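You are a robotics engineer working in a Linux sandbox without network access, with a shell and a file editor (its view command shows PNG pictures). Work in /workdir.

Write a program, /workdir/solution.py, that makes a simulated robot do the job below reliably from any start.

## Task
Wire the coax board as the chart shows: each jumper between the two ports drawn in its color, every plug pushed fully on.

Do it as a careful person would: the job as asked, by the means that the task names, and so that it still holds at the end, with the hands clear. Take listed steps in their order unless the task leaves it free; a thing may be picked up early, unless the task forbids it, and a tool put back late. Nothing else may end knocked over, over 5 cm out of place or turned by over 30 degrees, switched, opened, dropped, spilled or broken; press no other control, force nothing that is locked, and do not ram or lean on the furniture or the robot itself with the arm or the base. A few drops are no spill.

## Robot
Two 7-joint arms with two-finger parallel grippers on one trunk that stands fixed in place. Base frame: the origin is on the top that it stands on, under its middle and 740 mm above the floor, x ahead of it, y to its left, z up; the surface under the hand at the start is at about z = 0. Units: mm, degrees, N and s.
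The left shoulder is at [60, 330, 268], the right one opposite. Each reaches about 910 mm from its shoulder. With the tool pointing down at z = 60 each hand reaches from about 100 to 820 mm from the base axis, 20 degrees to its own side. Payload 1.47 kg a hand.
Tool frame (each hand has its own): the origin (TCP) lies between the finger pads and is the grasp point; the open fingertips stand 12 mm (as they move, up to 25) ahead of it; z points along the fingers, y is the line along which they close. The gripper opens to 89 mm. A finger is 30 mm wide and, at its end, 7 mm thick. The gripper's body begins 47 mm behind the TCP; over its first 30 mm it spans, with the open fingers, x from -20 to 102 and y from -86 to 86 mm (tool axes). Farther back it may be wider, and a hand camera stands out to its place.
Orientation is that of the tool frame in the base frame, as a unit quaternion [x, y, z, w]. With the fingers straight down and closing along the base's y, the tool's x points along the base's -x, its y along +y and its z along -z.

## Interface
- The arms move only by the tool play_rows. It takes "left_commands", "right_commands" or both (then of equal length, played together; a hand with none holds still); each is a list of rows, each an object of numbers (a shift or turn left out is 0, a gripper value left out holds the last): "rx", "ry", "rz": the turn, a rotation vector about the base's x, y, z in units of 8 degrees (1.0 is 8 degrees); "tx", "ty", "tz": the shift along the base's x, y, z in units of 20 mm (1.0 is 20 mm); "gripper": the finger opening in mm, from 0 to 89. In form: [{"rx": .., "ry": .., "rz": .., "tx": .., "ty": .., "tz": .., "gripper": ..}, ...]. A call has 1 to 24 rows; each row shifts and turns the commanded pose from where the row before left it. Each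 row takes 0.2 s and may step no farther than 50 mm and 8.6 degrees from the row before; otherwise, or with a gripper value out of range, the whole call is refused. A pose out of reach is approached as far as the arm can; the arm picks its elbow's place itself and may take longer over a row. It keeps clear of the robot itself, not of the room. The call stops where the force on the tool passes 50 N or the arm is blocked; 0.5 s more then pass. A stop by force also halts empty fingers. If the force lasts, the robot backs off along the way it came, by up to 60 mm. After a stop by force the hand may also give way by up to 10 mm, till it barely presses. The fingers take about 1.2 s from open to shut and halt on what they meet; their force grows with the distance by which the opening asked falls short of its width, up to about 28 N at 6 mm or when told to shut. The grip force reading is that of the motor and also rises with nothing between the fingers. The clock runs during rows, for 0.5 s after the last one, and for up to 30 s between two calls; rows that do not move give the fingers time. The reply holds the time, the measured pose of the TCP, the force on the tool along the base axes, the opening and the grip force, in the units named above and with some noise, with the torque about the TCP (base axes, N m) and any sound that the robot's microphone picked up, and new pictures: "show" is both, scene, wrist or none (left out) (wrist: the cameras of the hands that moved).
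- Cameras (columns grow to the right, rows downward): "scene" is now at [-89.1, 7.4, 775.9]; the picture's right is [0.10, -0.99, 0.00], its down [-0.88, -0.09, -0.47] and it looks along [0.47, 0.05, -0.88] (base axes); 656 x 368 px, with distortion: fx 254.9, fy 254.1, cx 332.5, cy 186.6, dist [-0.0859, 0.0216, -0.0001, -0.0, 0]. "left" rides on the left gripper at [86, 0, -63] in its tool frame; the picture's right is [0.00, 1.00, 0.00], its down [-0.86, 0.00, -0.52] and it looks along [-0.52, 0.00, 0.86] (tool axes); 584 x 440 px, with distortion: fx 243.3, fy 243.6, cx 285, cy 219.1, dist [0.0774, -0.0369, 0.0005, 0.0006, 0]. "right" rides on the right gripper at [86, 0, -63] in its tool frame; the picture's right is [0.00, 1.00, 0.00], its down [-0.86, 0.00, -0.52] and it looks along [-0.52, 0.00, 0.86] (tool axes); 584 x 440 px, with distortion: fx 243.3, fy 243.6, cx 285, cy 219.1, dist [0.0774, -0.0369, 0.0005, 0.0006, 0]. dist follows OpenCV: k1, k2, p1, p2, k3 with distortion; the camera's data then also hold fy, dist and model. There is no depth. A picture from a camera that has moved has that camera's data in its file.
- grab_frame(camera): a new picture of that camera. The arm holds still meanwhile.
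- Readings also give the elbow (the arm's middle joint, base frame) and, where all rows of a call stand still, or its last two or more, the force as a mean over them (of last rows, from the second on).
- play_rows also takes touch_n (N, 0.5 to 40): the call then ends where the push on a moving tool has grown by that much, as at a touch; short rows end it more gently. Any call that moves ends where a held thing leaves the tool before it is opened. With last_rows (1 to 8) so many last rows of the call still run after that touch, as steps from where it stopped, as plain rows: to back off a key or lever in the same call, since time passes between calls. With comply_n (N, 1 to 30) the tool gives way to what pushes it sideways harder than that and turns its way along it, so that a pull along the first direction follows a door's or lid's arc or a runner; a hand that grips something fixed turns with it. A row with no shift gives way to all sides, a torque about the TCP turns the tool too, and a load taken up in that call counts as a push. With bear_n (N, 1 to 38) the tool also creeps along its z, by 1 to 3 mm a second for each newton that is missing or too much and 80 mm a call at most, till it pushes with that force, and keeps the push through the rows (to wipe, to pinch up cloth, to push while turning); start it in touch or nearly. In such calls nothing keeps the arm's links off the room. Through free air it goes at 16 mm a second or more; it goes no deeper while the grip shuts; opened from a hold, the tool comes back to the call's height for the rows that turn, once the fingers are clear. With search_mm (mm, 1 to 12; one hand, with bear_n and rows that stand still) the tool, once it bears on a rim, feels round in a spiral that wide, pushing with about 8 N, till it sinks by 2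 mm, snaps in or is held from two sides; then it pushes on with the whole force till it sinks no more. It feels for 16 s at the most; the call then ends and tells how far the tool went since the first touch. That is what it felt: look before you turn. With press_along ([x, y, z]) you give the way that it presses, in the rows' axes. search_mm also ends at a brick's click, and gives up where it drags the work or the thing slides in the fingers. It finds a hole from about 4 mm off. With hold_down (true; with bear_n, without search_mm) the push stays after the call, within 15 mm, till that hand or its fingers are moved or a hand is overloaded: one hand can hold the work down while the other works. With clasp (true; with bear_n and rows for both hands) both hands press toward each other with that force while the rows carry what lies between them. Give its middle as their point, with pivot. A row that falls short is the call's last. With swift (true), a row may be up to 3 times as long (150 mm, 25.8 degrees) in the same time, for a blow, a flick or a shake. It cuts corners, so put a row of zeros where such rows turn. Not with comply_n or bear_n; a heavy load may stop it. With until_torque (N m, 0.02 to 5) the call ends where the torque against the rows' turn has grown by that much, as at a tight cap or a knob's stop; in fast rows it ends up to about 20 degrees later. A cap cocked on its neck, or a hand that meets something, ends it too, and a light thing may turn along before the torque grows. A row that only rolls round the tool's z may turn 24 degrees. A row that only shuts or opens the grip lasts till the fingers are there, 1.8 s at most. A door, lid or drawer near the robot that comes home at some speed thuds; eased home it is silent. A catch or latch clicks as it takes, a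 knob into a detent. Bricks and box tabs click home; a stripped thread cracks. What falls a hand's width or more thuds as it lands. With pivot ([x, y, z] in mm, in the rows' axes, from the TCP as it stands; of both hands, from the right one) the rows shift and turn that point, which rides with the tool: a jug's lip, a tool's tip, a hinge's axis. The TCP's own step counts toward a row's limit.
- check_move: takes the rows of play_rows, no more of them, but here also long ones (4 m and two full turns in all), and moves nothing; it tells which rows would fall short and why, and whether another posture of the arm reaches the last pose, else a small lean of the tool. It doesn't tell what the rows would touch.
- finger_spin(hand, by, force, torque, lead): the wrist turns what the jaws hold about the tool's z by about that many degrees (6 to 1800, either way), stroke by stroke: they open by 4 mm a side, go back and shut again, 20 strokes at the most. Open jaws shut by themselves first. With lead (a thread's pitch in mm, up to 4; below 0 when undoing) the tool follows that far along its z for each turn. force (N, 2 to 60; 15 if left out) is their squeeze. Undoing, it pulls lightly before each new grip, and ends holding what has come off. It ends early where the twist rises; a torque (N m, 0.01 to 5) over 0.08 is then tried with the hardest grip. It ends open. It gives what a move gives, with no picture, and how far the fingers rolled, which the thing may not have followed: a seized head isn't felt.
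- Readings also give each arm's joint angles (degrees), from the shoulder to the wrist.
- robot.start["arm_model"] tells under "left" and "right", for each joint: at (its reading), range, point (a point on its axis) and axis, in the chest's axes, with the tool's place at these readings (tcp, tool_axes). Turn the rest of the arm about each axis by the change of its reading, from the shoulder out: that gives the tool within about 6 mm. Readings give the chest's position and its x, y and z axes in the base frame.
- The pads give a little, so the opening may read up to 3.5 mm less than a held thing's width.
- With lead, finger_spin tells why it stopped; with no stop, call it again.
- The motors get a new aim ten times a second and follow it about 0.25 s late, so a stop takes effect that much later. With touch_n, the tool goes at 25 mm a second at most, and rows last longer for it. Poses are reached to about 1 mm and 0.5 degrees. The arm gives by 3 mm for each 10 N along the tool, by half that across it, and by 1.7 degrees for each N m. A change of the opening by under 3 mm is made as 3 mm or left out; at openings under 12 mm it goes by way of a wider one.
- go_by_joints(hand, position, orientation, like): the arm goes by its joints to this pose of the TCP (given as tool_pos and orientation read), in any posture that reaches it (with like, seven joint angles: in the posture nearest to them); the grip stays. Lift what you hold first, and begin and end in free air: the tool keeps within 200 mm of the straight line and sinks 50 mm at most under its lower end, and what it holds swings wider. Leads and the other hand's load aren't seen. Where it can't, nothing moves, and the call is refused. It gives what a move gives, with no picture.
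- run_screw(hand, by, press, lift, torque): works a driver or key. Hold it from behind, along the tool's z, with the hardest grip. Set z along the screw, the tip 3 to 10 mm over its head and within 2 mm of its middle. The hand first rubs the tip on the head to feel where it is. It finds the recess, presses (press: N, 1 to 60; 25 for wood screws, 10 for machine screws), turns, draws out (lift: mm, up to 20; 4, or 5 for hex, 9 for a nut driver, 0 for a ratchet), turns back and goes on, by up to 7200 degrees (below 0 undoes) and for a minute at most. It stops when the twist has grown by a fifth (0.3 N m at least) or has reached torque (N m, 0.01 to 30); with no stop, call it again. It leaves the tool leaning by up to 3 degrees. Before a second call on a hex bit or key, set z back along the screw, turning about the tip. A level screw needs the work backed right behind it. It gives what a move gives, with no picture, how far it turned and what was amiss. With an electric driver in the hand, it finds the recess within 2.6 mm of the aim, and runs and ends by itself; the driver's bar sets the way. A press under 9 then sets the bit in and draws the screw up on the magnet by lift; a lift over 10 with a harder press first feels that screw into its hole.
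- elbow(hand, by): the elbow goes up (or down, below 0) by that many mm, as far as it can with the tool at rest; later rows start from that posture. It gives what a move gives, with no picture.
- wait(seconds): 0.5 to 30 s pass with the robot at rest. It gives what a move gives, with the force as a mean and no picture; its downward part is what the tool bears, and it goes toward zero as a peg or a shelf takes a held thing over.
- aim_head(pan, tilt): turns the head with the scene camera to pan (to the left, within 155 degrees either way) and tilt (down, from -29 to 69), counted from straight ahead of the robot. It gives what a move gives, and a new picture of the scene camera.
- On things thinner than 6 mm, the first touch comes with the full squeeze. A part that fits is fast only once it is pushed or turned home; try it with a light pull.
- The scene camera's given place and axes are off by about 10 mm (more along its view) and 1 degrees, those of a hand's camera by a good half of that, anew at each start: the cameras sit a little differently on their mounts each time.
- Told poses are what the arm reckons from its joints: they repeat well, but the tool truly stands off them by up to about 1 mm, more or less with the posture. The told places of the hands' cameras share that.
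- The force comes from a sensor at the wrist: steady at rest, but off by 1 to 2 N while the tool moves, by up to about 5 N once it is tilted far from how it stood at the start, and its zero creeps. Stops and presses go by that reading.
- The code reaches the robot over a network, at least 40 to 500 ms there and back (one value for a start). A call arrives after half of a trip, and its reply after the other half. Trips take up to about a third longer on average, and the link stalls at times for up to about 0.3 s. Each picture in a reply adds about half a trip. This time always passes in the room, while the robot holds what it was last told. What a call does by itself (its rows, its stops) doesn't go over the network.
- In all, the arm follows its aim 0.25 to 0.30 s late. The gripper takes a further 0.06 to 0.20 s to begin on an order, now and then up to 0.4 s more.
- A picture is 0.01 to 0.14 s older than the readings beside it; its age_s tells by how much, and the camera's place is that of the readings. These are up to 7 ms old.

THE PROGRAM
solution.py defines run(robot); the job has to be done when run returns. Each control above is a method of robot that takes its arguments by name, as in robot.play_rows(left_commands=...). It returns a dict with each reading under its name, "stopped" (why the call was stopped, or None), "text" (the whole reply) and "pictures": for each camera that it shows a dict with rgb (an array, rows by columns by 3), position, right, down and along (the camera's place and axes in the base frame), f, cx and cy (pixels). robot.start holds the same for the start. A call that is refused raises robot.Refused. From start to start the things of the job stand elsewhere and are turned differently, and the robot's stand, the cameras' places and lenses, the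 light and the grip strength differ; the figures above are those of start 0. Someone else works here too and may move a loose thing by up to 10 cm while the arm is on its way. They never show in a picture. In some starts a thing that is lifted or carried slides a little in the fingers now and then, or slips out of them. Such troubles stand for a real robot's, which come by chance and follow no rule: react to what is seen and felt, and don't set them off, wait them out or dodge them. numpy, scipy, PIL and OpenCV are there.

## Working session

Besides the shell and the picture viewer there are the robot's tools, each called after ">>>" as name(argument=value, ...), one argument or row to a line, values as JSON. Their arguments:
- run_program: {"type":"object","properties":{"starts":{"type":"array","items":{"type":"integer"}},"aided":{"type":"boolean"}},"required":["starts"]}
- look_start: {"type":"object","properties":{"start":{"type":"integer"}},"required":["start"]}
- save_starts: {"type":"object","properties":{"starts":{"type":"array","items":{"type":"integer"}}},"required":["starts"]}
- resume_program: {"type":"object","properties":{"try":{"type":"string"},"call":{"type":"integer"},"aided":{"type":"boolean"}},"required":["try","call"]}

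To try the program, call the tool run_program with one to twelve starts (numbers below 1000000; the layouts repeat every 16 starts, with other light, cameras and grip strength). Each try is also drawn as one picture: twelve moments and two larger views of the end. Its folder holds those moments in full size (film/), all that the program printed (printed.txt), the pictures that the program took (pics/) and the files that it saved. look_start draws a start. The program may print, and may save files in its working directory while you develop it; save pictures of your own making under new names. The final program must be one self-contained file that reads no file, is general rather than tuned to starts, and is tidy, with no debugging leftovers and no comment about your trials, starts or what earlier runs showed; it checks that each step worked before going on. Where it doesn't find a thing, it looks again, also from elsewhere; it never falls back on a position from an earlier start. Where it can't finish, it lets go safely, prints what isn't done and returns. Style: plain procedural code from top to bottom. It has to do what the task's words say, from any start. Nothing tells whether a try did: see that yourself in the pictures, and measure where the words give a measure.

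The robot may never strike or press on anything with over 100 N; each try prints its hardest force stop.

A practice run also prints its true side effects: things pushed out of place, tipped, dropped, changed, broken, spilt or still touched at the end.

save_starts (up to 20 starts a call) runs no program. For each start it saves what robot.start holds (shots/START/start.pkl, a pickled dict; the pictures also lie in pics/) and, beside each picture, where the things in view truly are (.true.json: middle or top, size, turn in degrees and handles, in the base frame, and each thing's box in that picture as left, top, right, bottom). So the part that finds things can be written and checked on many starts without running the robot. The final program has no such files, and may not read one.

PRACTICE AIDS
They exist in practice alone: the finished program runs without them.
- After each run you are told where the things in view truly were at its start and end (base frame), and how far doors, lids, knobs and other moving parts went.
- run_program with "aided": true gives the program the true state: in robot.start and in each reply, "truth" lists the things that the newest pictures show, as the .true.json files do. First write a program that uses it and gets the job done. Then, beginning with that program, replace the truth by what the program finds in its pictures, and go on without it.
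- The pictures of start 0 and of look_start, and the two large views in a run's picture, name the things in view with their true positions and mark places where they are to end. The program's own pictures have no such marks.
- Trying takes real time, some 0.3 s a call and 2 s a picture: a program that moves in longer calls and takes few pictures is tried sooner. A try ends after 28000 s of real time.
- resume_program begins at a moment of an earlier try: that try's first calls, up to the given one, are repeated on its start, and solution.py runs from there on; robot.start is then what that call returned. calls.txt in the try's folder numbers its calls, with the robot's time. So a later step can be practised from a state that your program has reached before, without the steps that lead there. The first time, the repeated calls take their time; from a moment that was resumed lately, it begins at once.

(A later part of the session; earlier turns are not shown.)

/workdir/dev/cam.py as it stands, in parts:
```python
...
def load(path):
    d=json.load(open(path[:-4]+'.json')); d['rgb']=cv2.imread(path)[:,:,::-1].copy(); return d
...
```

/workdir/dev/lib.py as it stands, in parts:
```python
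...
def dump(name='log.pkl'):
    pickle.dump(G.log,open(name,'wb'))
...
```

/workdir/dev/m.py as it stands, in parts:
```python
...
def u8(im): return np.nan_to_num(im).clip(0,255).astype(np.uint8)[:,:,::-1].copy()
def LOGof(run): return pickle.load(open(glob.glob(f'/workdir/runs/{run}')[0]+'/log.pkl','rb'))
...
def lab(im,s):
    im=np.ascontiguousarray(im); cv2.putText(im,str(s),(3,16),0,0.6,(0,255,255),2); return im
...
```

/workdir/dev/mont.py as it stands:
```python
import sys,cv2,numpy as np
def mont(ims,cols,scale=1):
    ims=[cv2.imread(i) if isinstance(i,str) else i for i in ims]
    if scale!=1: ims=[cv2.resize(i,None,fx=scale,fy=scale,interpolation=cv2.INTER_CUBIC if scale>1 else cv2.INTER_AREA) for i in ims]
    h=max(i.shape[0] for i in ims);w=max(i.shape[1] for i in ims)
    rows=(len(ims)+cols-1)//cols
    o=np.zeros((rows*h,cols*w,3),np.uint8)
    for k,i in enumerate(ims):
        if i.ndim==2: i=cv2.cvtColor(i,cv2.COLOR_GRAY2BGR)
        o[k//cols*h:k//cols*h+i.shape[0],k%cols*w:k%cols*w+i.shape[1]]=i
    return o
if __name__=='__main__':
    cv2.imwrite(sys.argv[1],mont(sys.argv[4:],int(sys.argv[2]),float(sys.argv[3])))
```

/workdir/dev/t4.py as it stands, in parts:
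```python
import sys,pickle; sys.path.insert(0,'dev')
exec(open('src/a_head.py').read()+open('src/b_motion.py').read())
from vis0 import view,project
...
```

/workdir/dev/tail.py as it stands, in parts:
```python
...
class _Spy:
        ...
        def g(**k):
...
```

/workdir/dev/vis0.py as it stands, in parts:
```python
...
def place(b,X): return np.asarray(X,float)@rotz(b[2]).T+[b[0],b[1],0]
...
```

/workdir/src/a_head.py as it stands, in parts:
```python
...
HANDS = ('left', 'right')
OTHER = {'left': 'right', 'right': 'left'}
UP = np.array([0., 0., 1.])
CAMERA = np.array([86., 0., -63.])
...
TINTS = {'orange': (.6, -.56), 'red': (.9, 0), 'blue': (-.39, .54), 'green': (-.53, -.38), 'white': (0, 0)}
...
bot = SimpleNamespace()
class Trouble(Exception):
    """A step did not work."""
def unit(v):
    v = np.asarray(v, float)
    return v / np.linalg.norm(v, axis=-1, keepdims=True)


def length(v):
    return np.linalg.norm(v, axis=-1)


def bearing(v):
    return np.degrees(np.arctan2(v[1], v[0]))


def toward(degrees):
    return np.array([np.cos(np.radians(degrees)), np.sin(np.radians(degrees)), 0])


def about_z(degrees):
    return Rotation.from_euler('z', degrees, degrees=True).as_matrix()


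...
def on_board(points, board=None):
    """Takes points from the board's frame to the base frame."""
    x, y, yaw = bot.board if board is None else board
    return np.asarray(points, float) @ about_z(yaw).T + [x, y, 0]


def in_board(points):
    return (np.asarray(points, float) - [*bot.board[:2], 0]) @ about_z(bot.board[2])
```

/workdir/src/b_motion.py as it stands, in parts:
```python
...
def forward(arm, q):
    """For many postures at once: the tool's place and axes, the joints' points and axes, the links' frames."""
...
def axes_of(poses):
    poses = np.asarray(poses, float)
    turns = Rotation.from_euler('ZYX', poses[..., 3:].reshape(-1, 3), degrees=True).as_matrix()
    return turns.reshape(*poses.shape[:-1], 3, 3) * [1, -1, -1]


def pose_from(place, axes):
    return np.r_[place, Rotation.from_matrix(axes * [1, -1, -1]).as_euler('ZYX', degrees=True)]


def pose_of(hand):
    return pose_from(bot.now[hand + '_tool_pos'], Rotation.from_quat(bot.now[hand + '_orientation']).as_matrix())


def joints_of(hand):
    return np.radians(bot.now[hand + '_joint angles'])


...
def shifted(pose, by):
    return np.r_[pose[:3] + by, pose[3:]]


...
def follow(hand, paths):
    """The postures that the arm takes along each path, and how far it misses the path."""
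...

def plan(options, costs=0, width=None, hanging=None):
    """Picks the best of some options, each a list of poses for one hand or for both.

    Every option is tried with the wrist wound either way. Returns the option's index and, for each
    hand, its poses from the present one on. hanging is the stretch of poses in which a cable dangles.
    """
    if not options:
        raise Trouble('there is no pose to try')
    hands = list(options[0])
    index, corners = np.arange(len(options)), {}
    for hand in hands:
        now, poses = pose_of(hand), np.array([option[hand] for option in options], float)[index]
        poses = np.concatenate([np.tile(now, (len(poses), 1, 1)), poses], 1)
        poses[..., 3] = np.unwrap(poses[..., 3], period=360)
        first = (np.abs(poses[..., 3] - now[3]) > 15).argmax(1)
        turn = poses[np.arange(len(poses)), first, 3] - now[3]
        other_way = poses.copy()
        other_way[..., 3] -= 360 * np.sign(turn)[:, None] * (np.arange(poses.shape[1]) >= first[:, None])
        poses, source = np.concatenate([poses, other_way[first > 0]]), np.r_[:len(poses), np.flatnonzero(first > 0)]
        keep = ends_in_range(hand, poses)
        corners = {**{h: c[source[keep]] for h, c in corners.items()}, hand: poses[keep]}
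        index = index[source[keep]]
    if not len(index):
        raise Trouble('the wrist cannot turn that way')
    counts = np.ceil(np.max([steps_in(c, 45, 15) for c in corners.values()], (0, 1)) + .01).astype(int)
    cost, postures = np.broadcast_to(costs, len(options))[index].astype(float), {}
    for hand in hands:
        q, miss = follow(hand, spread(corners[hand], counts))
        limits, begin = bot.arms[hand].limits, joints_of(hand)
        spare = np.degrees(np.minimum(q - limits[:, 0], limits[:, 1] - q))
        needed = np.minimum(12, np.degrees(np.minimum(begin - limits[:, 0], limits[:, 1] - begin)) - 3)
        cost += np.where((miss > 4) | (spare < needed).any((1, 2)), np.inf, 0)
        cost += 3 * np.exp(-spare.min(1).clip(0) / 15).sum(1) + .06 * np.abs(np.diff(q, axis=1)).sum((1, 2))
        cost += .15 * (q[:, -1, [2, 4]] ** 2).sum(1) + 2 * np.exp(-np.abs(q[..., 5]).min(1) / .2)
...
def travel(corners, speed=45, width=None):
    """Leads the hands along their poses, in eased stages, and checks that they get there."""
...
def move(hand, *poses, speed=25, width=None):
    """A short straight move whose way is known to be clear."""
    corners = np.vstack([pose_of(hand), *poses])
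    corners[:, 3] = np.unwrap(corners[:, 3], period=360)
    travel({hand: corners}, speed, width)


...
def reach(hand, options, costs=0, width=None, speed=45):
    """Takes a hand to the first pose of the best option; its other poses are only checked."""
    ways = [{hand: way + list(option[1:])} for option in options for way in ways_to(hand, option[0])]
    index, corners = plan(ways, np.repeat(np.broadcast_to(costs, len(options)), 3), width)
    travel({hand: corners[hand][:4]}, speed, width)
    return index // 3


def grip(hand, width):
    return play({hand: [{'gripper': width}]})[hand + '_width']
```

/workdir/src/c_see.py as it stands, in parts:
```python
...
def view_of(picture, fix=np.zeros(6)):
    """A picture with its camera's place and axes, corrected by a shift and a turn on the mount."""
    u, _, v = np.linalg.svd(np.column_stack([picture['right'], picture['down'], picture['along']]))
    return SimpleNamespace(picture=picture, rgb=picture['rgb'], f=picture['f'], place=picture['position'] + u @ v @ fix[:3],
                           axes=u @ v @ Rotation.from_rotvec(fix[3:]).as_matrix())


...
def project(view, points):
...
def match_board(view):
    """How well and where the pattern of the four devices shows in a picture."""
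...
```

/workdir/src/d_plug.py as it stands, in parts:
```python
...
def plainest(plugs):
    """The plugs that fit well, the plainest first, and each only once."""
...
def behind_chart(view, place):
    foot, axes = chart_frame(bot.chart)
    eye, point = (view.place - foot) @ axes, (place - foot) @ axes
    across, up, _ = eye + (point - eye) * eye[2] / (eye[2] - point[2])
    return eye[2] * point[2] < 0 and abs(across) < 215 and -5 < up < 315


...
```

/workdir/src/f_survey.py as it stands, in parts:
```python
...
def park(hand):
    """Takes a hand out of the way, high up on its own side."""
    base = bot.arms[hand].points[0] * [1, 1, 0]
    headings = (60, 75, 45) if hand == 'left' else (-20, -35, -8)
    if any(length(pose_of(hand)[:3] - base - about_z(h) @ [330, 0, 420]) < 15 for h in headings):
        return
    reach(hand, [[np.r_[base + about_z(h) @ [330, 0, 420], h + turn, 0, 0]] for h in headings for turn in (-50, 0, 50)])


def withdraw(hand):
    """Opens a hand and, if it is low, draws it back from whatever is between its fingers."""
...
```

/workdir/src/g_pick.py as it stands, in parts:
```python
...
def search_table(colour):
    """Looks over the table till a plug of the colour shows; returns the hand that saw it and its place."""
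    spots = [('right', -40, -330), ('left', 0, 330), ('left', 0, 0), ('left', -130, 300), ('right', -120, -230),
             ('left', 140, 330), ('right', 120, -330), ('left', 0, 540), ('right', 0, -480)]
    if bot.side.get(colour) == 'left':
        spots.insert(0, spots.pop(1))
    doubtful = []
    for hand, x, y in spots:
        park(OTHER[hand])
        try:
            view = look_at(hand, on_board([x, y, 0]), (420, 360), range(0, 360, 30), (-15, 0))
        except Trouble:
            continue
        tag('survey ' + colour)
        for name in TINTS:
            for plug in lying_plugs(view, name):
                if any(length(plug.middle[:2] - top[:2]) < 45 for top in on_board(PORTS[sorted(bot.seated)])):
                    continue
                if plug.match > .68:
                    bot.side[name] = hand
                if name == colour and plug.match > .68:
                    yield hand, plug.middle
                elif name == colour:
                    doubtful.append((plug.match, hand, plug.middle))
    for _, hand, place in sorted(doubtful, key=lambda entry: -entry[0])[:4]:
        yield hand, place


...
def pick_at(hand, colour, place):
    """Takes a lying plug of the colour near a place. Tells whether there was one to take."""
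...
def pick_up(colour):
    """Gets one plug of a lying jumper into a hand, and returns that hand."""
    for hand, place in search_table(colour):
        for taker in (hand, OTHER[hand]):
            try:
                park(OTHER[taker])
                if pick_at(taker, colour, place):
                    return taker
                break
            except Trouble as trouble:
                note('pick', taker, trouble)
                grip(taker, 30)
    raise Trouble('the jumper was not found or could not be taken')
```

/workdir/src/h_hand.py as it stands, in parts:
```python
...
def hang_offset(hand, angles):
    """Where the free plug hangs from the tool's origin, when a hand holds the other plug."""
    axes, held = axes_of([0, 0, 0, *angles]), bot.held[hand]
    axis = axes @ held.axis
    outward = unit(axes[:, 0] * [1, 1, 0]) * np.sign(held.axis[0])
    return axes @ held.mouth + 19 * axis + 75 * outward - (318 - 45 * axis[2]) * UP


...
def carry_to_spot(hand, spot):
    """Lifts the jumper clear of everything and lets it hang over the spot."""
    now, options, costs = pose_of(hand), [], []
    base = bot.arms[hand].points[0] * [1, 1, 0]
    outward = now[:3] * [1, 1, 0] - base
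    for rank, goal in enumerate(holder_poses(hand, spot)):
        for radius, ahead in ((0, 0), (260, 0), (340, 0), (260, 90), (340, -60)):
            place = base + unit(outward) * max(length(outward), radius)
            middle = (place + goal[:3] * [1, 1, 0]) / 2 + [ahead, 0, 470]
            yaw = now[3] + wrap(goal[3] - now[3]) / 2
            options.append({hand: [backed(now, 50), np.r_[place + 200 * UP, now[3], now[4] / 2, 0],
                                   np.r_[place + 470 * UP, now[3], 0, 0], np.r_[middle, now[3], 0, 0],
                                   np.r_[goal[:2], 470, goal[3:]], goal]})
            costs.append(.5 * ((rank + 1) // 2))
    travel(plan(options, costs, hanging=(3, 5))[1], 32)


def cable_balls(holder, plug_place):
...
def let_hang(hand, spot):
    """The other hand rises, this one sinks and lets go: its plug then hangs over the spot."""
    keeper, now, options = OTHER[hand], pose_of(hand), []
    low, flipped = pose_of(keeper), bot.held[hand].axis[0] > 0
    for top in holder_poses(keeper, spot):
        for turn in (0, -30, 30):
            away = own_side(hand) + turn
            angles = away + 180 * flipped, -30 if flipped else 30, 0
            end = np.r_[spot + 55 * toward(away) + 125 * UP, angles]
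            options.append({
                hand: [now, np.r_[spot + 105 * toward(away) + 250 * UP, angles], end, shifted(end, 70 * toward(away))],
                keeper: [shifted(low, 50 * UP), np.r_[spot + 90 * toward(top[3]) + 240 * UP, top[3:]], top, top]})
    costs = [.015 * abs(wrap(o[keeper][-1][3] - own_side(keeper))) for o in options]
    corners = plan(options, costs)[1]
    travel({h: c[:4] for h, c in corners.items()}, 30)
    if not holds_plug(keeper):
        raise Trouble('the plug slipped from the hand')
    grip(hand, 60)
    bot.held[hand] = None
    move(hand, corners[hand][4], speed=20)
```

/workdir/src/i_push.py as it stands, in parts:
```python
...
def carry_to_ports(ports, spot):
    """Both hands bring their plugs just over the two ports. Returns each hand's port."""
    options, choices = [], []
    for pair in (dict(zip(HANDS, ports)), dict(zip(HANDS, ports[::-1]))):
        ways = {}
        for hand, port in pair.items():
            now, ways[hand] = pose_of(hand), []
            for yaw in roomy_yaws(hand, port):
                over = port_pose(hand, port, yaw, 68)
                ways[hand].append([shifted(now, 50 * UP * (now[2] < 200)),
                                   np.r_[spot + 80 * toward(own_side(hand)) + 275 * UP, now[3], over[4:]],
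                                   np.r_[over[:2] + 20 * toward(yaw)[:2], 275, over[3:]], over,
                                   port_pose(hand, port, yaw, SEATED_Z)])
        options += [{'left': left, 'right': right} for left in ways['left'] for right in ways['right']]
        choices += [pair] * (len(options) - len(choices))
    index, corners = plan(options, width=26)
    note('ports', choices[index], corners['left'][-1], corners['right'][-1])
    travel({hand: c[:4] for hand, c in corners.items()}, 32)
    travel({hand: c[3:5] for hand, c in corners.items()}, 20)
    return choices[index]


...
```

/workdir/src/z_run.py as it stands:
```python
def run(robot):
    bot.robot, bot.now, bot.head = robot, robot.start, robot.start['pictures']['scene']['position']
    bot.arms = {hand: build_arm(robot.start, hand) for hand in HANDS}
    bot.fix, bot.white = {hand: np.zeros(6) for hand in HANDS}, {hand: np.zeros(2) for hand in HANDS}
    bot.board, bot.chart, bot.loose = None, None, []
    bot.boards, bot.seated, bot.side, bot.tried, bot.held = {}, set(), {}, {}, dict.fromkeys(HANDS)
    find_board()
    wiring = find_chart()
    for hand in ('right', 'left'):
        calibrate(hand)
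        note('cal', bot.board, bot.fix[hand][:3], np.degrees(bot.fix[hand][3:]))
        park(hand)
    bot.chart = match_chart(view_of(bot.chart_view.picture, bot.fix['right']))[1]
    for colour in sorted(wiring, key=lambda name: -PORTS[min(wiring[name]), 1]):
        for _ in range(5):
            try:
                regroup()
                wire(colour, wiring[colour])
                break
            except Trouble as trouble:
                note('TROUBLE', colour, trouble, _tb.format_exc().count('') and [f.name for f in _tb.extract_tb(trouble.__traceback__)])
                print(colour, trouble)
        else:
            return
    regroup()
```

```bash
cd /workdir/dev && cat > layouts.py <<'E'
from m import *
import json
out={}
for n in range(16):
    st=pickle.load(open(f'/workdir/shots/{n}/start.pkl','rb'))
    T={}
    for f in glob.glob(f'/workdir/shots/{n}/pics/*.true.json'):
        for t in json.load(open(f))['things']: T[(t['name'],tuple(t['centre']))]=t
    for f in glob.glob(f'/workdir/runs/009_start{n}/*.pkl'):
        try:
            L=pickle.load(open(f,'rb'))
            for t in L['truth'].values(): T[(t['name'],tuple(t['centre']))]=t
        except Exception as e: pass
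    sc,b=max((match_board(view_of(p)) for p in st['pictures'].values()),key=lambda m:m[0])
    ch=[t for t in T.values() if t['name']=='wiring chart']
    J={}
    for c in TINTS:
        j=[t for t in T.values() if t['name']==c+' coax jumper']; ps=[np.array(t['centre']) for t in T.values() if t['name']==c+' coax plug']
        J[c]=(j[0]['centre'] if j else None,ps)
    out[n]=dict(board=b,chart=ch[0] if ch else None,J=J)
    print(n,round(float(sc),2),b,ch[0]['centre'] if ch else None,ch[0].get('yaw') if ch else None,[len(v[1]) for v in J.values()])
pickle.dump(out,open('layouts.pkl','wb'))
L=LOGof('013_start1'); print(L['pics'][-1]['state']['chart'])
for r in ('012_start0','012_start13'): print(LOGof(r)['pics'][-1]['state']['chart'])
E
python3 layouts.py
```

```text
0 1.22 [383.94 155.66 -45.  ] [565.0, -26.0, 133.0] -131.0 [2, 2, 2, 2, 2]
1 1.02 [318. 242.   0.] [587.0, 195.0, 133.0] -94.0 [2, 1, 2, 2, 2]
2 1.03 [314. 242.   0.] [567.0, 141.0, 133.0] -103.0 [2, 0, 2, 2, 2]
3 0.96 [309.67 248.33   2.5 ] [592.0, 351.0, 133.0] -92.0 [2, 0, 2, 2, 2]
4 1.05 [318. 250.   0.] [605.0, 340.0, 133.0] -93.0 [2, 1, 2, 2, 2]
5 1.09 [298. 230.   0.] [602.0, 124.0, 133.0] -96.0 [2, 2, 2, 2, 2]
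6 1.07 [306. 250.   0.] [603.0, 228.0, 133.0] -93.0 [2, 2, 2, 2, 2]
7 1.05 [298. 250.   0.] [579.0, 195.0, 133.0] -85.0 [2, 2, 2, 2, 2]
8 1.04 [322.01 240.87   2.5 ] [614.0, 245.0, 133.0] -86.0 [2, 2, 2, 2, 2]
9 1.15 [358. 258.   0.] [650.0, 148.0, 133.0] -87.0 [2, 2, 2, 2, 0]
10 1.12 [350. 238.   0.] [635.0, 127.0, 133.0] -79.0 [2, 2, 2, 2, 2]
11 1.12 [310. 250.   0.] [556.0, 151.0, 133.0] -100.0 [2, 2, 2, 2, 2]
12 0.98 [274. 250.   0.] [562.0, 281.0, 133.0] -94.0 [2, 2, 2, 0, 2]
13 1.08 [358. 246.   0.] [655.0, 304.0, 133.0] -89.0 [2, 2, 2, 2, 2]
14 1.03 [330. 250.   0.] [573.0, 381.0, 133.0] -91.0 [2, 2, 2, 2, 2]
15 0.99 [326. 246.   0.] [619.0, 335.0, 133.0] -95.0 [2, 0, 2, 2, 2]
[490.91 203.09  -4.94]
[498.39  44.03 -42.  ]
[554.07 308.     1.  ]
```

```bash
cd /workdir/dev && cat > mock.py <<'E'
import sys,glob,pickle,time,traceback as _tb
exec(''.join(open(f).read() for f in sorted(glob.glob('/workdir/src/[a-z]_*.py'))))
np.set_printoptions(precision=0,suppress=True,linewidth=170)
LAY=pickle.load(open('/workdir/dev/layouts.pkl','rb'))
VERB=len(sys.argv)>4
def tag(s): pass
def note(*a):
    if VERB or a[0] in('TROUBLE','pick'): print('   ',W.calls,*a)
W=SimpleNamespace()
def mk(middle,axis): axis=unit(axis); return SimpleNamespace(mouth=middle-19*axis,axis=axis,middle=np.array(middle,float),match=.9,fit=.95)
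def lay(c,ax):
    ax=unit([*ax[:2],0]); s=np.cross(UP,ax)
    return [mk(np.r_[c[:2],7.4]+k*23*s,ax) for k in(-1,1)]
class Robot:
    class Refused(Exception): pass
    def __init__(s,n,seed,slip):
        s.start=pickle.load(open(f'/workdir/shots/{n}/start.pkl','rb')); s.now=dict(s.start,stopped=None,text=''); W.rng=np.random.default_rng(seed); s.slip=slip
        l=LAY[n]; W.board=l['board']; y=l['chart']['yaw']+90; W.chart=np.r_[l['chart']['centre'][:2]-97*toward(y)[:2],y]; W.calls=0; W.rows=0; W.J={}; W.colour=None; W.maxq=np.zeros((2,7)); W.mingap=99
        for c,(mid,ps) in l['J'].items():
            if mid is not None and len(ps)==2: m=(ps[0]+ps[1])/2; W.J[c]=lay(m+(W.rng.uniform(-25,25,3) if seed else 0),np.array(mid)-m)
            else: W.J[c]=lay(on_board([W.rng.uniform(-60,120),260,0],W.board),toward(W.board[2]+W.rng.uniform(60,120)))
    def wait(s,seconds): return s.now
    def grab_frame(s,camera):
        p=pose_of(camera); A=axes_of(p); pic=dict(s.start['pictures'][camera]); pic.update(position=p[:3]+A@CAMERA,right=A@[0,1,0],down=A@[-.86,0,-.52],along=A@[-.52,0,.86])
        return dict(s.now,pictures={camera:pic})
    def play_rows(s,**k):
        W.calls+=1; now=dict(s.now,stopped=None,heard=None); bot.now=s.now
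        for i,h in enumerate(HANDS):
            rows=k.get(h+'_commands')
            if not rows: continue
            assert len(rows)<=24; W.rows+=len(rows)+3
            p=pose_of(h); pos,A,poses=p[:3].copy(),axes_of(p),[]
            for r in rows:
                t=np.array([r.get(a,0) for a in('tx','ty','tz')])*20; w=np.array([r.get(a,0) for a in('rx','ry','rz')])*8
                assert length(t)<=50 and length(w)<=8.6,(t,w)
                pos=pos+t; A=Rotation.from_rotvec(w,degrees=True).as_matrix()@A; poses.append(pose_from(pos,A))
                if 'gripper' in r:
                    if r['gripper']<10:
                        now[h+'_width']=14.5
                        if W.colour and not bot.held[OTHER[h]]: W.J[W.colour]=[]
                    else: now[h+'_width']=r['gripper']
            if 'bear_n' in k:
                ok=W.rng.random()>8*s.slip; poses=[shifted(p,-(13 if ok else 7)*UP)]; now['heard']='snap' if ok else None; now['stopped']='sank'
            q,miss=follow(h,np.array([poses+poses[-1:]])); tcp,fr=forward(bot.arms[h],q[0,-1:])[:2]
            if miss[0]>8: print('   miss',h,miss)
            lim=bot.arms[h].limits
            if ((q[0]<lim[:,0])|(q[0]>lim[:,1])).any(): print('   LIMIT',h,np.degrees(q[0,-1]),[f.name for f in _tb.extract_stack()][-5:-2])
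            W.maxq[i]=np.maximum(W.maxq[i],np.degrees(np.abs(q[0]).max(0)))
            now[h+'_tool_pos']=poses[-1][:3]; now[h+'_orientation']=Rotation.from_matrix(axes_of(poses[-1])).as_quat(); now[h+'_joint angles']=np.degrees(q[0,-1])
            if bot.held[h] and len(rows)>3 and now[h+'_width']>10 and W.rng.random()<s.slip:
                now[h+'_width']=0; now['stopped']='slipped'
                if not(bot.held[OTHER[h]] and now[OTHER[h]+'_width']>10): W.J[W.colour]=lay(np.r_[poses[-1][:2],0]+W.rng.uniform(-60,60,3),toward(W.rng.uniform(0,360)))
        s.now=now; return now
match_board=lambda v:(1,W.board)
match_chart=lambda v:(1,W.chart)
read_chart=lambda v,c:dict(orange=[6,12],white=[3,4],red=[2,8],blue=[1,11],green=[0,9])
fit_camera=lambda p,g:(np.r_[W.board,np.zeros(6)],np.array([5]*len(p)))
white_of=lambda v:np.zeros(2)
likeness=lambda v,c:None
clutter=lambda *a:0
def fit_plug(v,l,g,*a,**k): return mk(g.mouth+19*g.axis,g.axis)
def inview(v,p):
    u=project(v,p.middle); return 10<u[0]<574 and 10<u[1]<330 and unit(p.middle-v.place)[2]<-.45 and not behind_chart(v,p.middle)
lying_plugs=lambda v,c:[p for p in W.J[c] if inview(v,p)]
def plugs_in(views,c,near,within):
    W.colour=c
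    for h in HANDS:
        if bot.held[h]:
            p=pose_of(h); return [mk(p[:3]+hang_offset(h,p[3:])+W.rng.uniform(-15,15,3)*0+np.array([8,-9,-6]),UP+np.r_[W.rng.uniform(-.12,.12,2),0])]
    return [p for p in W.J[c] if length(p.middle-near)<within and all(inview(v,p) for v in views)]
exec(open('/workdir/dev/mock_extra.py').read())
for n in eval(sys.argv[1]):
  for seed in eval(sys.argv[2]):
    t=time.time(); r=Robot(n,seed,float(sys.argv[3]))
    try: run(r)
    except Exception: print(_tb.format_exc()[-700:])
    print(n,seed,'seated',len(bot.seated),'calls',W.calls,'sim',round(W.rows*.2),'cpu',round(time.time()-t),W.maxq[0],W.maxq[1],flush=True)
E
touch mock_extra.py; export OMP_NUM_THREADS=1 OPENBLAS_NUM_THREADS=1; (timeout 550 python3 mock.py "range(0,8)" [0] 0 > m0.txt 2>&1 &) ; timeout 550 python3 mock.py "range(8,16)" [0] 0 > m1.txt 2>&1; sleep 20; cat m0.txt m1.txt | grep -v "^[a-z]* [a-z]" | cut -c1-220
```

```text
Traceback (most recent call last):
  File "/workdir/dev/mock.py", line 75, in <module>
    try: run(r)
         ~~~^^^
  File "<string>", line 1243, in run
  File "<string>", line 778, in park
  File "<string>", line 394, in reach
  File "<string>", line 315, in plan
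Trouble: there is no clear way

0 0 seated 0 calls 7 sim 22 cpu 1 [ 52.  26.  21. 120.   8.  96. 149.] [ 76.  44.  19. 121.  26.  97. 130.]
    119 TROUBLE red the place is out of reach ['run', 'wire', 'carry_to_ports', 'plan']
    119 TROUBLE red the place is out of reach ['run', 'wire', 'carry_to_ports', 'plan']
    119 TROUBLE red the place is out of reach ['run', 'wire', 'carry_to_ports', 'plan']
    119 TROUBLE red the place is out of reach ['run', 'wire', 'carry_to_ports', 'plan']
    119 TROUBLE red the place is out of reach ['run', 'wire', 'carry_to_ports', 'plan']
1 0 seated 4 calls 119 sim 390 cpu 10 [ 40.  42.  38. 159.  65. 110. 157.] [128.  63.  95. 161.  95. 117. 128.]
    82 TROUBLE white there is no clear way ['run', 'wire', 'carry_to_ports', 'plan']
    82 TROUBLE white there is no clear way ['run', 'wire', 'carry_to_ports', 'plan']
    82 TROUBLE white there is no clear way ['run', 'wire', 'carry_to_ports', 'plan']
    82 TROUBLE white there is no clear way ['run', 'wire', 'carry_to_ports', 'plan']
    82 TROUBLE white there is no clear way ['run', 'wire', 'carry_to_ports', 'plan']
2 0 seated 2 calls 82 sim 270 cpu 8 [ 47.  49. 100. 158.  48. 117. 154.] [127.  58.  98. 160.  78. 115. 129.]
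3 0 seated 10 calls 214 sim 695 cpu 15 [ 42.  42.  37. 165.  75. 105. 157.] [157.  68. 107. 167.  96. 115. 144.]
4 0 seated 10 calls 213 sim 693 cpu 15 [ 54.  41.  38. 158.  65. 107. 145.] [157.  72. 107. 168.  95. 116. 132.]
    152 TROUBLE blue the place is out of reach ['run', 'wire', 'let_hang', 'plan']
    152 TROUBLE blue the place is out of reach ['run', 'wire', 'let_hang', 'plan']
    152 TROUBLE blue the place is out of reach ['run', 'wire', 'let_hang', 'plan']
    152 TROUBLE blue the place is out of reach ['run', 'wire', 'let_hang', 'plan']
    152 TROUBLE blue the place is out of reach ['run', 'wire', 'let_hang', 'plan']
5 0 seated 6 calls 152 sim 490 cpu 11 [ 87.  78.  90. 167.  65. 118. 138.] [133.  62.  90. 162.  99. 123. 142.]
    151 TROUBLE blue the place is out of reach ['run', 'wire', 'let_hang', 'plan']
    151 TROUBLE blue the place is out of reach ['run', 'wire', 'let_hang', 'plan']
    151 TROUBLE blue the place is out of reach ['run', 'wire', 'let_hang', 'plan']
    151 TROUBLE blue the place is out of reach ['run', 'wire', 'let_hang', 'plan']
    151 TROUBLE blue the place is out of reach ['run', 'wire', 'let_hang', 'plan']
6 0 seated 6 calls 151 sim 492 cpu 11 [ 88.  52.  77. 165.  69. 109. 138.] [118.  66.  93. 163. 106. 121. 152.]
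    123 TROUBLE red there is no clear way ['run', 'wire', 'carry_to_ports', 'plan']
    123 TROUBLE red there is no clear way ['run', 'wire', 'carry_to_ports', 'plan']
    123 TROUBLE red there is no clear way ['run', 'wire', 'carry_to_ports', 'plan']
    123 TROUBLE red there is no clear way ['run', 'wire', 'carry_to_ports', 'plan']
    123 TROUBLE red there is no clear way ['run', 'wire', 'carry_to_ports', 'plan']
7 0 seated 4 calls 123 sim 400 cpu 10 [ 87.  83.  90. 163.  68. 119. 139.] [152.  70. 156. 166.  95. 117. 133.]
    62 TROUBLE white the place is out of reach ['run', 'wire', 'carry_to_spot', 'plan']
    62 TROUBLE white the place is out of reach ['run', 'wire', 'carry_to_spot', 'plan']
    62 TROUBLE white the place is out of reach ['run', 'wire', 'carry_to_spot', 'plan']
    62 TROUBLE white the place is out of reach ['run', 'wire', 'carry_to_spot', 'plan']
    62 TROUBLE white the place is out of reach ['run', 'wire', 'carry_to_spot', 'plan']
8 0 seated 2 calls 62 sim 204 cpu 6 [ 86.  46.  60. 161.  58. 104. 134.] [ 92.  79.  75. 158.  69. 110. 138.]
9 0 seated 10 calls 213 sim 681 cpu 15 [ 88.  51.  96. 160.  72. 113. 130.] [159.  69. 110. 161.  92. 115. 139.]
    63 TROUBLE white the place is out of reach ['run', 'wire', 'carry_to_spot', 'plan']
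    63 TROUBLE white the place is out of reach ['run', 'wire', 'carry_to_spot', 'plan']
    63 TROUBLE white the place is out of reach ['run', 'wire', 'carry_to_spot', 'plan']
    63 TROUBLE white the place is out of reach ['run', 'wire', 'carry_to_spot', 'plan']
    63 TROUBLE white the place is out of reach ['run', 'wire', 'carry_to_spot', 'plan']
10 0 seated 2 calls 63 sim 206 cpu 5 [ 33.  39.  33. 154.  51. 109. 157.] [104.  87.  83. 156.  74. 111. 136.]
11 0 seated 10 calls 217 sim 714 cpu 14 [ 97.  50. 133. 167.  96. 117. 147.] [161.  65. 108. 163.  81. 121. 139.]
12 0 seated 10 calls 213 sim 702 cpu 14 [ 87.  49.  83. 166.  69. 117. 138.] [162.  90. 101. 166.  90. 119. 136.]
    59 pick right there is no clear way
13 0 seated 10 calls 227 sim 741 cpu 15 [ 57.  46.  76. 162.  70. 107. 149.] [ 95.  59.  74. 160.  71. 110. 137.]
    63 TROUBLE white the place is out of reach ['run', 'wire', 'carry_to_spot', 'plan']
    63 TROUBLE white the place is out of reach ['run', 'wire', 'carry_to_spot', 'plan']
    63 TROUBLE white the place is out of reach ['run', 'wire', 'carry_to_spot', 'plan']
    63 TROUBLE white the place is out of reach ['run', 'wire', 'carry_to_spot', 'plan']
    63 TROUBLE white the place is out of reach ['run', 'wire', 'carry_to_spot', 'plan']
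14 0 seated 2 calls 63 sim 204 cpu 5 [ 87.  46.  60. 158.  59. 104. 129.] [ 77.  85.  48. 159.  59. 105. 134.]
15 0 seated 10 calls 214 sim 691 cpu 14 [ 50.  42.  43. 158.  78. 111. 149.] [156.  95. 107. 167.  83. 118. 138.]
```

```bash
cd /workdir/dev && cat > mock_extra.py <<'E'
import os
if os.environ.get('WHY'):
    _plan,_follow,_bg=plan,follow,body_gaps
    def follow(hand,paths):
        q,miss=_follow(hand,paths); W.F.append((hand,q,miss,paths)); return q,miss
    def body_gaps(hand,p,w):
        g=_bg(hand,p,w)
        if len(g)>1: W.G.append((hand,g))
        return g
    W.F=[];W.G=[];W.said=0
    def plan(*a,**k):
        W.F=[];W.G=[]
        try: return _plan(*a,**k)
        except Trouble as t:
            if W.said!=W.calls:
                W.said=W.calls; print('WHY',t,[f.name for f in _tb.extract_stack()][-3:-1])
                for h in HANDS: print('  ',h,pose_of(h),np.array(bot.now[h+'_joint angles']))
                for h,q,miss,paths in W.F:
                    lim=bot.arms[h].limits; sp=np.degrees(np.minimum(q-lim[:,0],lim[:,1]-q)).min(1)
                    ok=(miss<4)&(sp>12).all(1)
                    print('  ',h,'n',len(q),'ok',ok.sum(),'miss',(miss>4).sum(),'limit hits',(sp<12).sum(0))
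                for h,g in W.G:
                    n=W.F[0][1].shape[1]; g=g.reshape(-1,n,g.shape[-1]); k=g.min((1,2)).argmax(); st,b=np.unravel_index(g[k].argmin(),g[k].shape)
                    print('  ',h,'gaps n',len(g),'best',g[k].min().round(),'step',st,'/',n,'ball',b)
            raise
E
python3 - <<'E'
from m import *
st=pickle.load(open('/workdir/shots/1/start.pkl','rb')); print(st['arm_model']['left']['range'],st['arm_model']['right']['range'])
E
export OMP_NUM_THREADS=1 OPENBLAS_NUM_THREADS=1; WHY=1 python3 mock.py "[0,1,2,5,7,8]" [0] 0 2>&1 | grep -v "^[a-z]* [a-z]" | grep -v -e TROUBLE -e File -e "\^" | cut -c1-220
```

```text
[[-175.0, 175.0], [-116.0, 118.0], [-175.0, 175.0], [-3.0, 181.0], [-175.0, 175.0], [-95.0, 178.0], [-175.0, 175.0]] [[-175.0, 175.0], [-116.0, 118.0], [-175.0, 175.0], [-3.0, 181.0], [-175.0, 175.0], [-95.0, 178.0], [-175.0, 175.0]]
WHY there is no clear way ['park', 'reach']
   left [293. 563. 420.  95.   0.   0.] [-41. -26.  -3. 110.  -1.  96.  51.]
   right [307.  91. 149. -45.   5.   0.] [ 76.   9. -19. 121.  10.  50.  96.]
   right n 27 ok 27 miss 0 limit hits [0 0 0 0 0 0 0]
   right gaps n 27 best -62.0 step 35 / 36 ball 11
Traceback (most recent call last):
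Trouble: there is no clear way

0 0 seated 0 calls 7 sim 22 cpu 1 [ 52.  26.  21. 120.   8.  96. 149.] [ 76.  44.  19. 121.  26.  97. 130.]
WHY the place is out of reach ['wire', 'carry_to_ports']
   left [ 331. -141.   79.   70.   39.    8.] [ 25.  25.  27. 120.  49.  36.  75.]
   right [ 332. -215.  361.  -80.   25.   -0.] [ 72. -59. -40. 132. -13.  84. 123.]
   left n 160 ok 120 miss 0 limit hits [ 0 20  0 40  0  0 20]
   right n 160 ok 0 miss 23 limit hits [112  16   0   0   0   0  39]
1 0 seated 4 calls 119 sim 390 cpu 9 [ 40.  42.  38. 159.  65. 110. 157.] [128.  63.  95. 161.  95. 117. 128.]
WHY there is no clear way ['wire', 'carry_to_ports']
   left [ 354. -210.   79.   63.   38.   -4.] [ 10.  43.  50. 113.  10.  18. 100.]
   right [ 358. -285.  361.  -80.   25.    0.] [ 63. -54. -45. 126. -11.  89. 109.]
   left n 170 ok 10 miss 150 limit hits [  0  70  30 120   0  20  20]
   right n 170 ok 34 miss 8 limit hits [85  0  0  0  0  0 51]
   left gaps n 2 best -46.0 step 33 / 34 ball 12
   right gaps n 2 best -46.0 step 33 / 34 ball 12
2 0 seated 2 calls 82 sim 270 cpu 6 [ 47.  49. 100. 158.  48. 117. 154.] [127.  58.  98. 160.  78. 115. 129.]
WHY the place is out of reach ['wire', 'let_hang']
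   left [ 330. -153.   79.   48.   40.   -4.] [  8.  34.  46. 118.  30.  32.  71.]
   right [ 331. -225.  407.  100.    0.    0.] [110. -62. -38. 113. -37. 117. -29.]
   right n 30 ok 0 miss 0 limit hits [ 0 30  0 10  0  0  0]
   left n 30 ok 21 miss 3 limit hits [0 0 0 3 0 0 6]
5 0 seated 6 calls 152 sim 490 cpu 10 [ 87.  78.  90. 167.  65. 118. 138.] [133.  62.  90. 162.  99. 123. 142.]
WHY there is no clear way ['wire', 'carry_to_ports']
   left [ 309. -132.   79.   44.   40.   -9.] [ 31.  21.  21. 125.  59.  37.  49.]
   right [ 343. -194.  361.  -55.   25.    0.] [ 128.   37. -140.  118.   39.  111.   42.]
   left n 158 ok 102 miss 0 limit hits [ 0 18  0 56  0  0 18]
   right n 158 ok 98 miss 0 limit hits [46 14  0  0  0  0  7]
   left gaps n 58 best 8.0 step 32 / 33 ball 2
   right gaps n 58 best -1.0 step 32 / 33 ball 37
7 0 seated 4 calls 123 sim 400 cpu 8 [ 87.  83.  90. 163.  68. 119. 139.] [152.  70. 156. 166.  95. 117. 133.]
WHY the place is out of reach ['wire', 'carry_to_spot']
   left [294. 563. 420.  95.   0.   0.] [-44. -26.  -1. 110.  -0.  96.  50.]
   right [288. 469.  31. 100. -35.   0.] [ 69.  79.   7.  36.  18.  36. -43.]
   right n 45 ok 0 miss 45 limit hits [ 0  0  0 10  0  8 10]
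8 0 seated 2 calls 62 sim 204 cpu 5 [ 86.  46.  60. 161.  58. 104. 134.] [ 92.  79.  75. 158.  69. 110. 138.]
```

```bash
cd /workdir && python3 - <<'E'
def sub(f,a,b):
    s=open(f).read(); assert s.count(a)==1,(f,a,s.count(a)); open(f,'w').write(s.replace(a,b))
sub('src/f_survey.py',"else (-20, -35, -8)","else (-20, -40, -60, -80)")
sub('src/f_survey.py','''    if any(length(pose_of(hand)[:3] - base - about_z(h) @ [330, 0, 420]) < 15 for h in headings):
        return
    reach(hand, [[np.r_[base + about_z(h) @ [330, 0, 420], h + turn, 0, 0]] for h in headings for turn in (-50, 0, 50)])
''','''    places = [base + about_z(heading) @ [330, 0, 420] for heading in headings]
    if length(pose_of(hand)[:3] - places).min() > 15:
        reach(hand, [[np.r_[place, bearing(place - base) + turn, 0, 0]] for place in places for turn in (-50, 0, 50)])
    raise_elbow(hand)
''')
sub('src/b_motion.py','''def grip(hand, width):''','''def raise_elbow(hand):
    """Takes out the sideways swing that the elbow gathers on its ways."""
    if abs(bot.now[hand + '_joint angles'][2]) > 15:
        before = bot.now[hand + '_joint angles'], bot.now['time_s']; tag_pose = pose_of(hand)
        bot.now = bot.robot.elbow(hand=hand, by=250)
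        note('elbow', hand, before, bot.now[hand + '_joint angles'], pose_of(hand) - tag_pose)


def grip(hand, width):''')
sub('src/g_pick.py','''    for hand, place in search_table(colour):
        for taker in (hand, OTHER[hand]):
            try:
                park(OTHER[taker])
                if pick_at(taker, colour, place):
                    return taker
                break
            except Trouble as trouble:
                note('pick', taker, trouble)
                grip(taker, 30)
''','''    for place in search_table(colour):
        for hand in sorted(HANDS, key=lambda hand: abs(length(place[:2] - bot.arms[hand].points[0, :2]) - 400)):
            try:
                park(OTHER[hand])
                if pick_at(hand, colour, place):
                    return
                break
            except Trouble as trouble:
                note('pick', hand, trouble)
                withdraw(hand)
''')
sub('src/g_pick.py','Gets one plug of a lying jumper into a hand, and returns that hand.','Gets one plug of a lying jumper into a hand.')
sub('src/g_pick.py','returns the hand that saw it and its place.','yields its place.')
sub('src/g_pick.py','yield hand, plug.middle','yield plug.middle')
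sub('src/g_pick.py','doubtful.append((plug.match, hand, plug.middle))','doubtful.append(plug)')
sub('src/g_pick.py','''    for _, hand, place in sorted(doubtful, key=lambda entry: -entry[0])[:4]:
        yield hand, place
''','''    for plug in plainest(doubtful)[:4]:
        yield plug.middle
''')
sub('src/g_pick.py',"bot.side[name] = hand","bot.side[name] = 'left' if in_board(plug.middle)[1] > 0 else 'right'")
sub('src/h_hand.py',"place = base + unit(outward) * max(length(outward), radius)","place = base + unit(outward) * np.clip(length(outward), radius, 600)")
sub('src/h_hand.py',"    travel(plan(options, costs, hanging=(3, 5))[1], 32)\n","    travel(plan(options, costs, hanging=(3, 5))[1], 32)\n    raise_elbow(hand)\n")
sub('src/h_hand.py',"    move(hand, corners[hand][4], speed=20)\n","    move(hand, corners[hand][4], speed=20)\n    raise_elbow(keeper)\n")
sub('dev/mock.py',"    def wait(s,seconds): return s.now\n",'''    def wait(s,seconds): return s.now
    def elbow(s,hand,by):
        bot.now=s.now; arm=bot.arms[hand]; q=joints_of(hand)[None]; W.calls+=1; W.rows+=10
        for _ in range(400):
            tcp,fr,pts,ax,_=forward(arm,q); J=np.concatenate([np.cross(ax,tcp[:,None]-pts)/300,ax],2)[0].T; nv=np.linalg.svd(J)[2][-1]
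            g=np.cross(ax[0,:3],pts[0,3]-pts[0,:3])[:,2]@nv[:3]
            q2=q+.01*np.sign(g)*nv
            if abs(g)<8 or ((q2<arm.limits[:,0]+.1)|(q2>arm.limits[:,1]-.1)).any(): break
            q=q2
        s.now=dict(s.now,**{hand+'_joint angles':np.degrees(q[0])}); return s.now
''')
E
cd dev; cat > mrun.sh <<'E'
# mrun.sh seeds slip
export OMP_NUM_THREADS=1 OPENBLAS_NUM_THREADS=1
WHY=1 python3 mock.py "range(0,16,2)" "$1" $2 > m0.txt 2>&1 &
WHY=1 python3 mock.py "range(1,16,2)" "$1" $2 > m1.txt 2>&1; wait
cat m0.txt m1.txt | grep -v "^[a-z]* [a-z]" | grep -v -e TROUBLE -e File -e "\^" -e "seated 10" | cut -c1-200
echo ok $(cat m0.txt m1.txt | grep -c "seated 10") of $(cat m0.txt m1.txt | grep -c " seated ")
E
sh mrun.sh [0] 0
```

```text
WHY there is no clear way ['park', 'reach']
   left [293. 563. 420.  95.   0.   0.] [-41. -26.  -3. 110.  -1.  96.  51.]
   right [307.  91. 149. -45.   5.   0.] [ 76.   9. -19. 121.  10.  50.  96.]
   right n 36 ok 34 miss 0 limit hits [0 0 0 0 0 2 0]
   right gaps n 34 best -69.0 step 43 / 44 ball 10
Traceback (most recent call last):
Trouble: there is no clear way

0 0 seated 0 calls 7 sim 22 cpu 1 [ 52.  26.  21. 120.   8.  96. 149.] [ 76.  44.  19. 121.  26.  97. 130.]
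WHY the place is out of reach ['look_at', 'reach']
   left [146. 649. 420. 125.   0.   0.] [-76. -26.   1. 110.   0.  96.  50.]
   right [ 356.  357.  154. -150.   10.    0.] [  66.   69.   13.   23.  -19.   80. -138.]
   right n 177 ok 0 miss 175 limit hits [ 0  5  0 48  0  0  9]
ok 15 of 16
```

```bash
cd /workdir/dev && python3 - <<'E'
from m import *
ims=[lab(cv2.imread(f'/workdir/shots/{n}/pics/000_scene.png'),n) for n in (0,1,5,12)]
L=LOGof('012_start0'); ims+=[cv2.resize(lab(u8(p['rgb']),p['tag']),(656,368)) for p in L['pics'][:2]]
cv2.imwrite('a.png',mont(ims,3,.7))
E
```

```text
(no output)
```

View /workdir/dev/a.png

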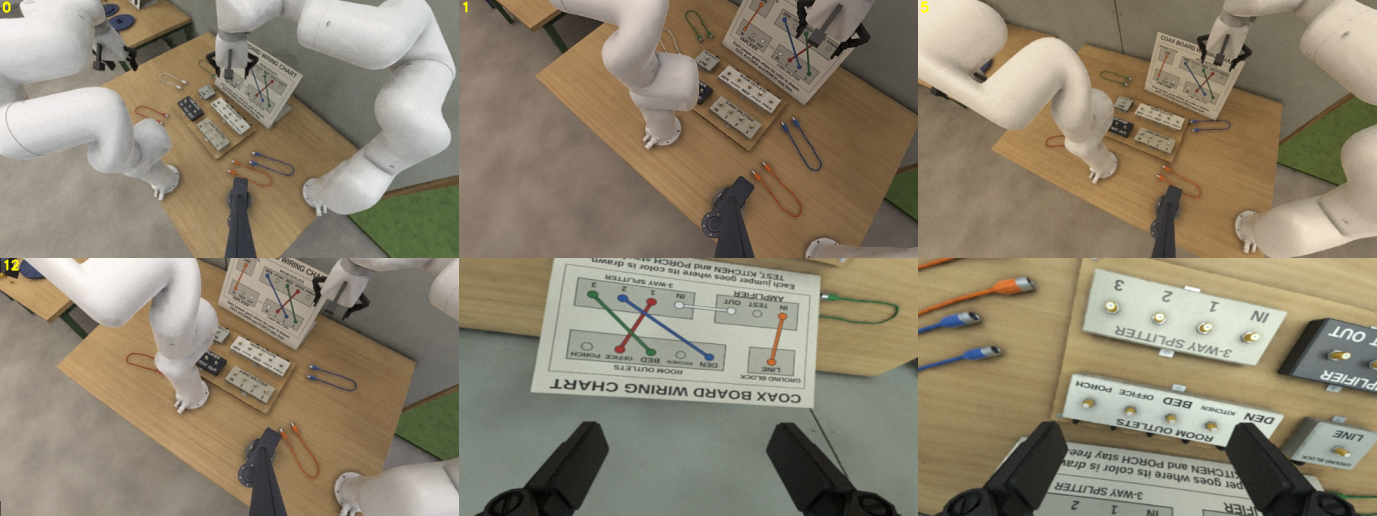

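```bash
cd /workdir && sed -i 's/else (-20, -40, -60, -80)/else (-20, -45, -70, -95, -120)/' src/f_survey.py && cd dev && sh mrun.sh [0,1] 0
```

```text
WHY there is no clear way ['park', 'reach']
   left [293. 563. 420.  95.   0.   0.] [-41. -26.  -3. 110.  -1.  96.  51.]
   right [307.  91. 149. -45.   5.   0.] [ 76.   9. -19. 121.  10.  50.  96.]
   right n 45 ok 31 miss 0 limit hits [ 0  0  0  0  0 14  5]
   right gaps n 31 best -10.0 step 33 / 46 ball 10
Traceback (most recent call last):
Trouble: there is no clear way

0 0 seated 0 calls 7 sim 22 cpu 1 [ 52.  26.  21. 120.   8.  96. 149.] [ 76.  44.  19. 121.  26.  97. 130.]
Traceback (most recent call last):
Trouble: there is no clear way

0 1 seated 0 calls 7 sim 22 cpu 1 [ 52.  26.  21. 120.   8.  96. 149.] [ 76.  44.  19. 121.  26.  97. 130.]
WHY the place is out of reach ['wire', 'carry_to_spot']
   left [483. 500.  26.  81.   0.   0.] [-74.  30.  52. 130. -39.  38.  87.]
   right [ 370. -443.  420.  -70.    0.    0.] [  2. -27. -15. 110.  -7.  96.  58.]
   left n 35 ok 0 miss 35 limit hits [0 0 8 4 0 0 0]
6 1 seated 8 calls 197 sim 621 cpu 12 [169.  85. 160. 162.  87. 123. 142.] [ 85.  64.  45. 169.  67. 111. 135.]
WHY there is no clear way ['wire', 'carry_to_spot']
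   left [293. 563. 420.  -5.   0.   0.] [-29. -26. -11. 110.  -5.  96. -44.]
   right [160. 116.  26.  93.   0.   0.] [ 71.  18.   6. 132.  -4.  30. -13.]
   right n 50 ok 35 miss 0 limit hits [ 0  0  0  0  0  0 15]
   right gaps n 35 best -17.0 step 4 / 37 ball 16
10 1 seated 0 calls 25 sim 77 cpu 3 [ 33.  39.  28. 154.  14. 101. 157.] [ 72.  57.  39. 138.  24. 103. 136.]
14 1 seated 0 calls 25 sim 84 cpu 4 [ 87.  46.  56. 158.  43. 104. 118.] [ 79.  56.  51. 138.  28. 104. 134.]
WHY there is no clear way ['wire', 'carry_to_spot']
   left [294. 563. 420.  95.   0.   0.] [-43. -26.  -2. 110.  -1.  96.  51.]
   right [109.  94.  26.  82.   0.   0.] [ 37.  20.  44. 137. -27.  31.  22.]
   right n 50 ok 40 miss 0 limit hits [ 0  0  0  0  0  0 10]
   right gaps n 40 best -20.0 step 5 / 37 ball 16
5 1 seated 0 calls 25 sim 84 cpu 4 [ 87.  49.  56. 162.  46. 105. 127.] [ 84.  51.  55. 137.  35. 111. 138.]
WHY the place is out of reach ['look_at', 'reach']
   left [146. 649. 420. 125.   0.   0.] [-76. -26.   1. 110.   0.  96.  50.]
   right [ 356.  357.  154. -150.   10.    0.] [  66.   69.   13.   23.  -19.   80. -138.]
   right n 177 ok 0 miss 175 limit hits [ 0  5  0 48  0  0  9]
ok 26 of 32
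```

```bash
cd /workdir && python3 - <<'E'
def sub(f,a,b):
    s=open(f).read(); assert s.count(a)==1,(f,a,s.count(a)); open(f,'w').write(s.replace(a,b))
sub('src/b_motion.py','''def plan(options, costs=0, width=None, hanging=None):
    """Picks''','''def plan(options, costs=0, width=None, hanging=None, free=()):
    """The best of some options. Where none works, the free poses on their ways are varied."""
    costs, picks, varied = np.broadcast_to(costs, len(options)), np.arange(len(options)), options
    for scale in (.5, 1, 1, 1.5, 2, 2) * bool(free):
        try:
            index, corners = best_option(varied, costs[picks], width, hanging)
            return picks[index], corners
        except Trouble:
            picks = bot.random.integers(len(options), size=200)
            varied = [vary(options[pick], free, scale) for pick in picks]
    index, corners = best_option(varied, costs[picks], width, hanging)
    return picks[index], corners


def vary(option, free, scale):
    """An option with some poses shifted, alike for both hands, and turned a little."""
    shift, varied = scale * bot.random.uniform((-70, -70, 0), (70, 70, 40), (len(free), 3)), {}
    for hand, poses in option.items():
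        varied[hand] = np.array(poses, float)
        varied[hand][list(free)] += np.c_[shift, scale * bot.random.uniform(-1, 1, (len(free), 3)) * [35, 15, 8]]
    return varied


def best_option(options, costs, width, hanging):
    """Picks''')
sub('src/b_motion.py','''    if not options:
        raise Trouble('there is no pose to try')
''','')
sub('src/b_motion.py',"np.broadcast_to(costs, len(options))[index].astype(float), {}","costs[index].astype(float), {}")
sub('src/b_motion.py',"len(options)), 3), width)","len(options)), 3), width, free=(0, 1))")
sub('src/h_hand.py',"plan(options, costs, hanging=(3, 5))","plan(options, costs, hanging=(3, 5), free=(1, 2, 3))")
sub('src/h_hand.py',"corners = plan(options, costs)[1]","corners = plan(options, costs, free=(1,))[1]")
sub('src/i_push.py',"plan(options, width=26)","plan(options, width=26, free=(1, 2))")
sub('src/z_run.py',"    bot.board, bot.chart, bot.loose = None, None, []","    bot.board, bot.chart, bot.loose, bot.random = None, None, [], np.random.default_rng(0)")
E
cd dev && sh mrun.sh [0,1] 0
```

```text
WHY there is no clear way ['look_twice', 'reach']
   left [293. 563. 420.  95.   0.   0.] [-29. -26. -11. 110.  -5.  96.  56.]
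   right [115. -54. 333.  30. -15.   0.] [-157.  -93.  -28.  130.  -58.  146.  129.]
   right n 180 ok 0 miss 3 limit hits [ 52 164   0  12   2  82  48]
   right n 240 ok 0 miss 10 limit hits [ 62 219   0  23   2 113  50]
   right n 221 ok 0 miss 15 limit hits [ 77 197   0  19   2  98  49]
   right n 231 ok 0 miss 12 limit hits [ 87 203   0  16   3  96  42]
   right n 216 ok 0 miss 21 limit hits [ 93 192   0  28   4  97  45]
   right n 207 ok 0 miss 28 limit hits [ 97 178   0  30   5  91  63]
   right n 208 ok 1 miss 34 limit hits [ 88 179   0  24   5 106  62]
(most recent call last):
Trouble: there is no clear way

During handling of the above exception, another exception occurred:

Traceback (most recent call last):
ValueError: cannot reshape array of size 3053 into shape (50,43)

0 0 seated 0 calls 20 sim 76 cpu 6 [ 52.  41.  34. 148.  21. 102. 149.] [157.  93.  28. 130.  71. 155. 136.]
    20 pick right there is no clear way
WHY there is no clear way ['hang_views', 'reach']
   left [ 185.  -24.  407. -100.    0.    0.] [ 45. -19.  20. 106.   6.  93. -36.]
   right [-105. -616.  420. -170.    0.    0.] [-106.  -26.  -10.  110.   -4.   96.   55.]
   right n 72 ok 2 miss 0 limit hits [15 70  0 27  0 40 15]
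   right n 206 ok 5 miss 0 limit hits [ 45 201   0  80   0 100  41]
   right n 159 ok 5 miss 2 limit hits [ 16 154   0  40   0 100  15]
   right n 167 ok 6 miss 3 limit hits [ 21 161   0  48   0 101  19]
   right n 149 ok 9 miss 6 limit hits [ 19 139   0  44   0  95  19]
   right n 140 ok 4 miss 11 limit hits [ 15 130   0  45   0  91  18]
   right n 141 ok 6 miss 16 limit hits [ 12 128   1  47   3  94  19]
   right gaps n 2 best -75.0 step 37 / 97 ball 40
Traceback (most recent call last):
Trouble: there is no clear way

During handling of the above exception, another exception occurred:

Traceback (most recent call last):
ValueError: cannot reshape array of size 21285 into shape (97,43)

0 1 seated 0 calls 33 sim 119 cpu 8 [ 52.  50.  46. 164.  21. 106. 149.] [157.  93.  28. 130.  71. 155. 136.]
ok 30 of 32
```

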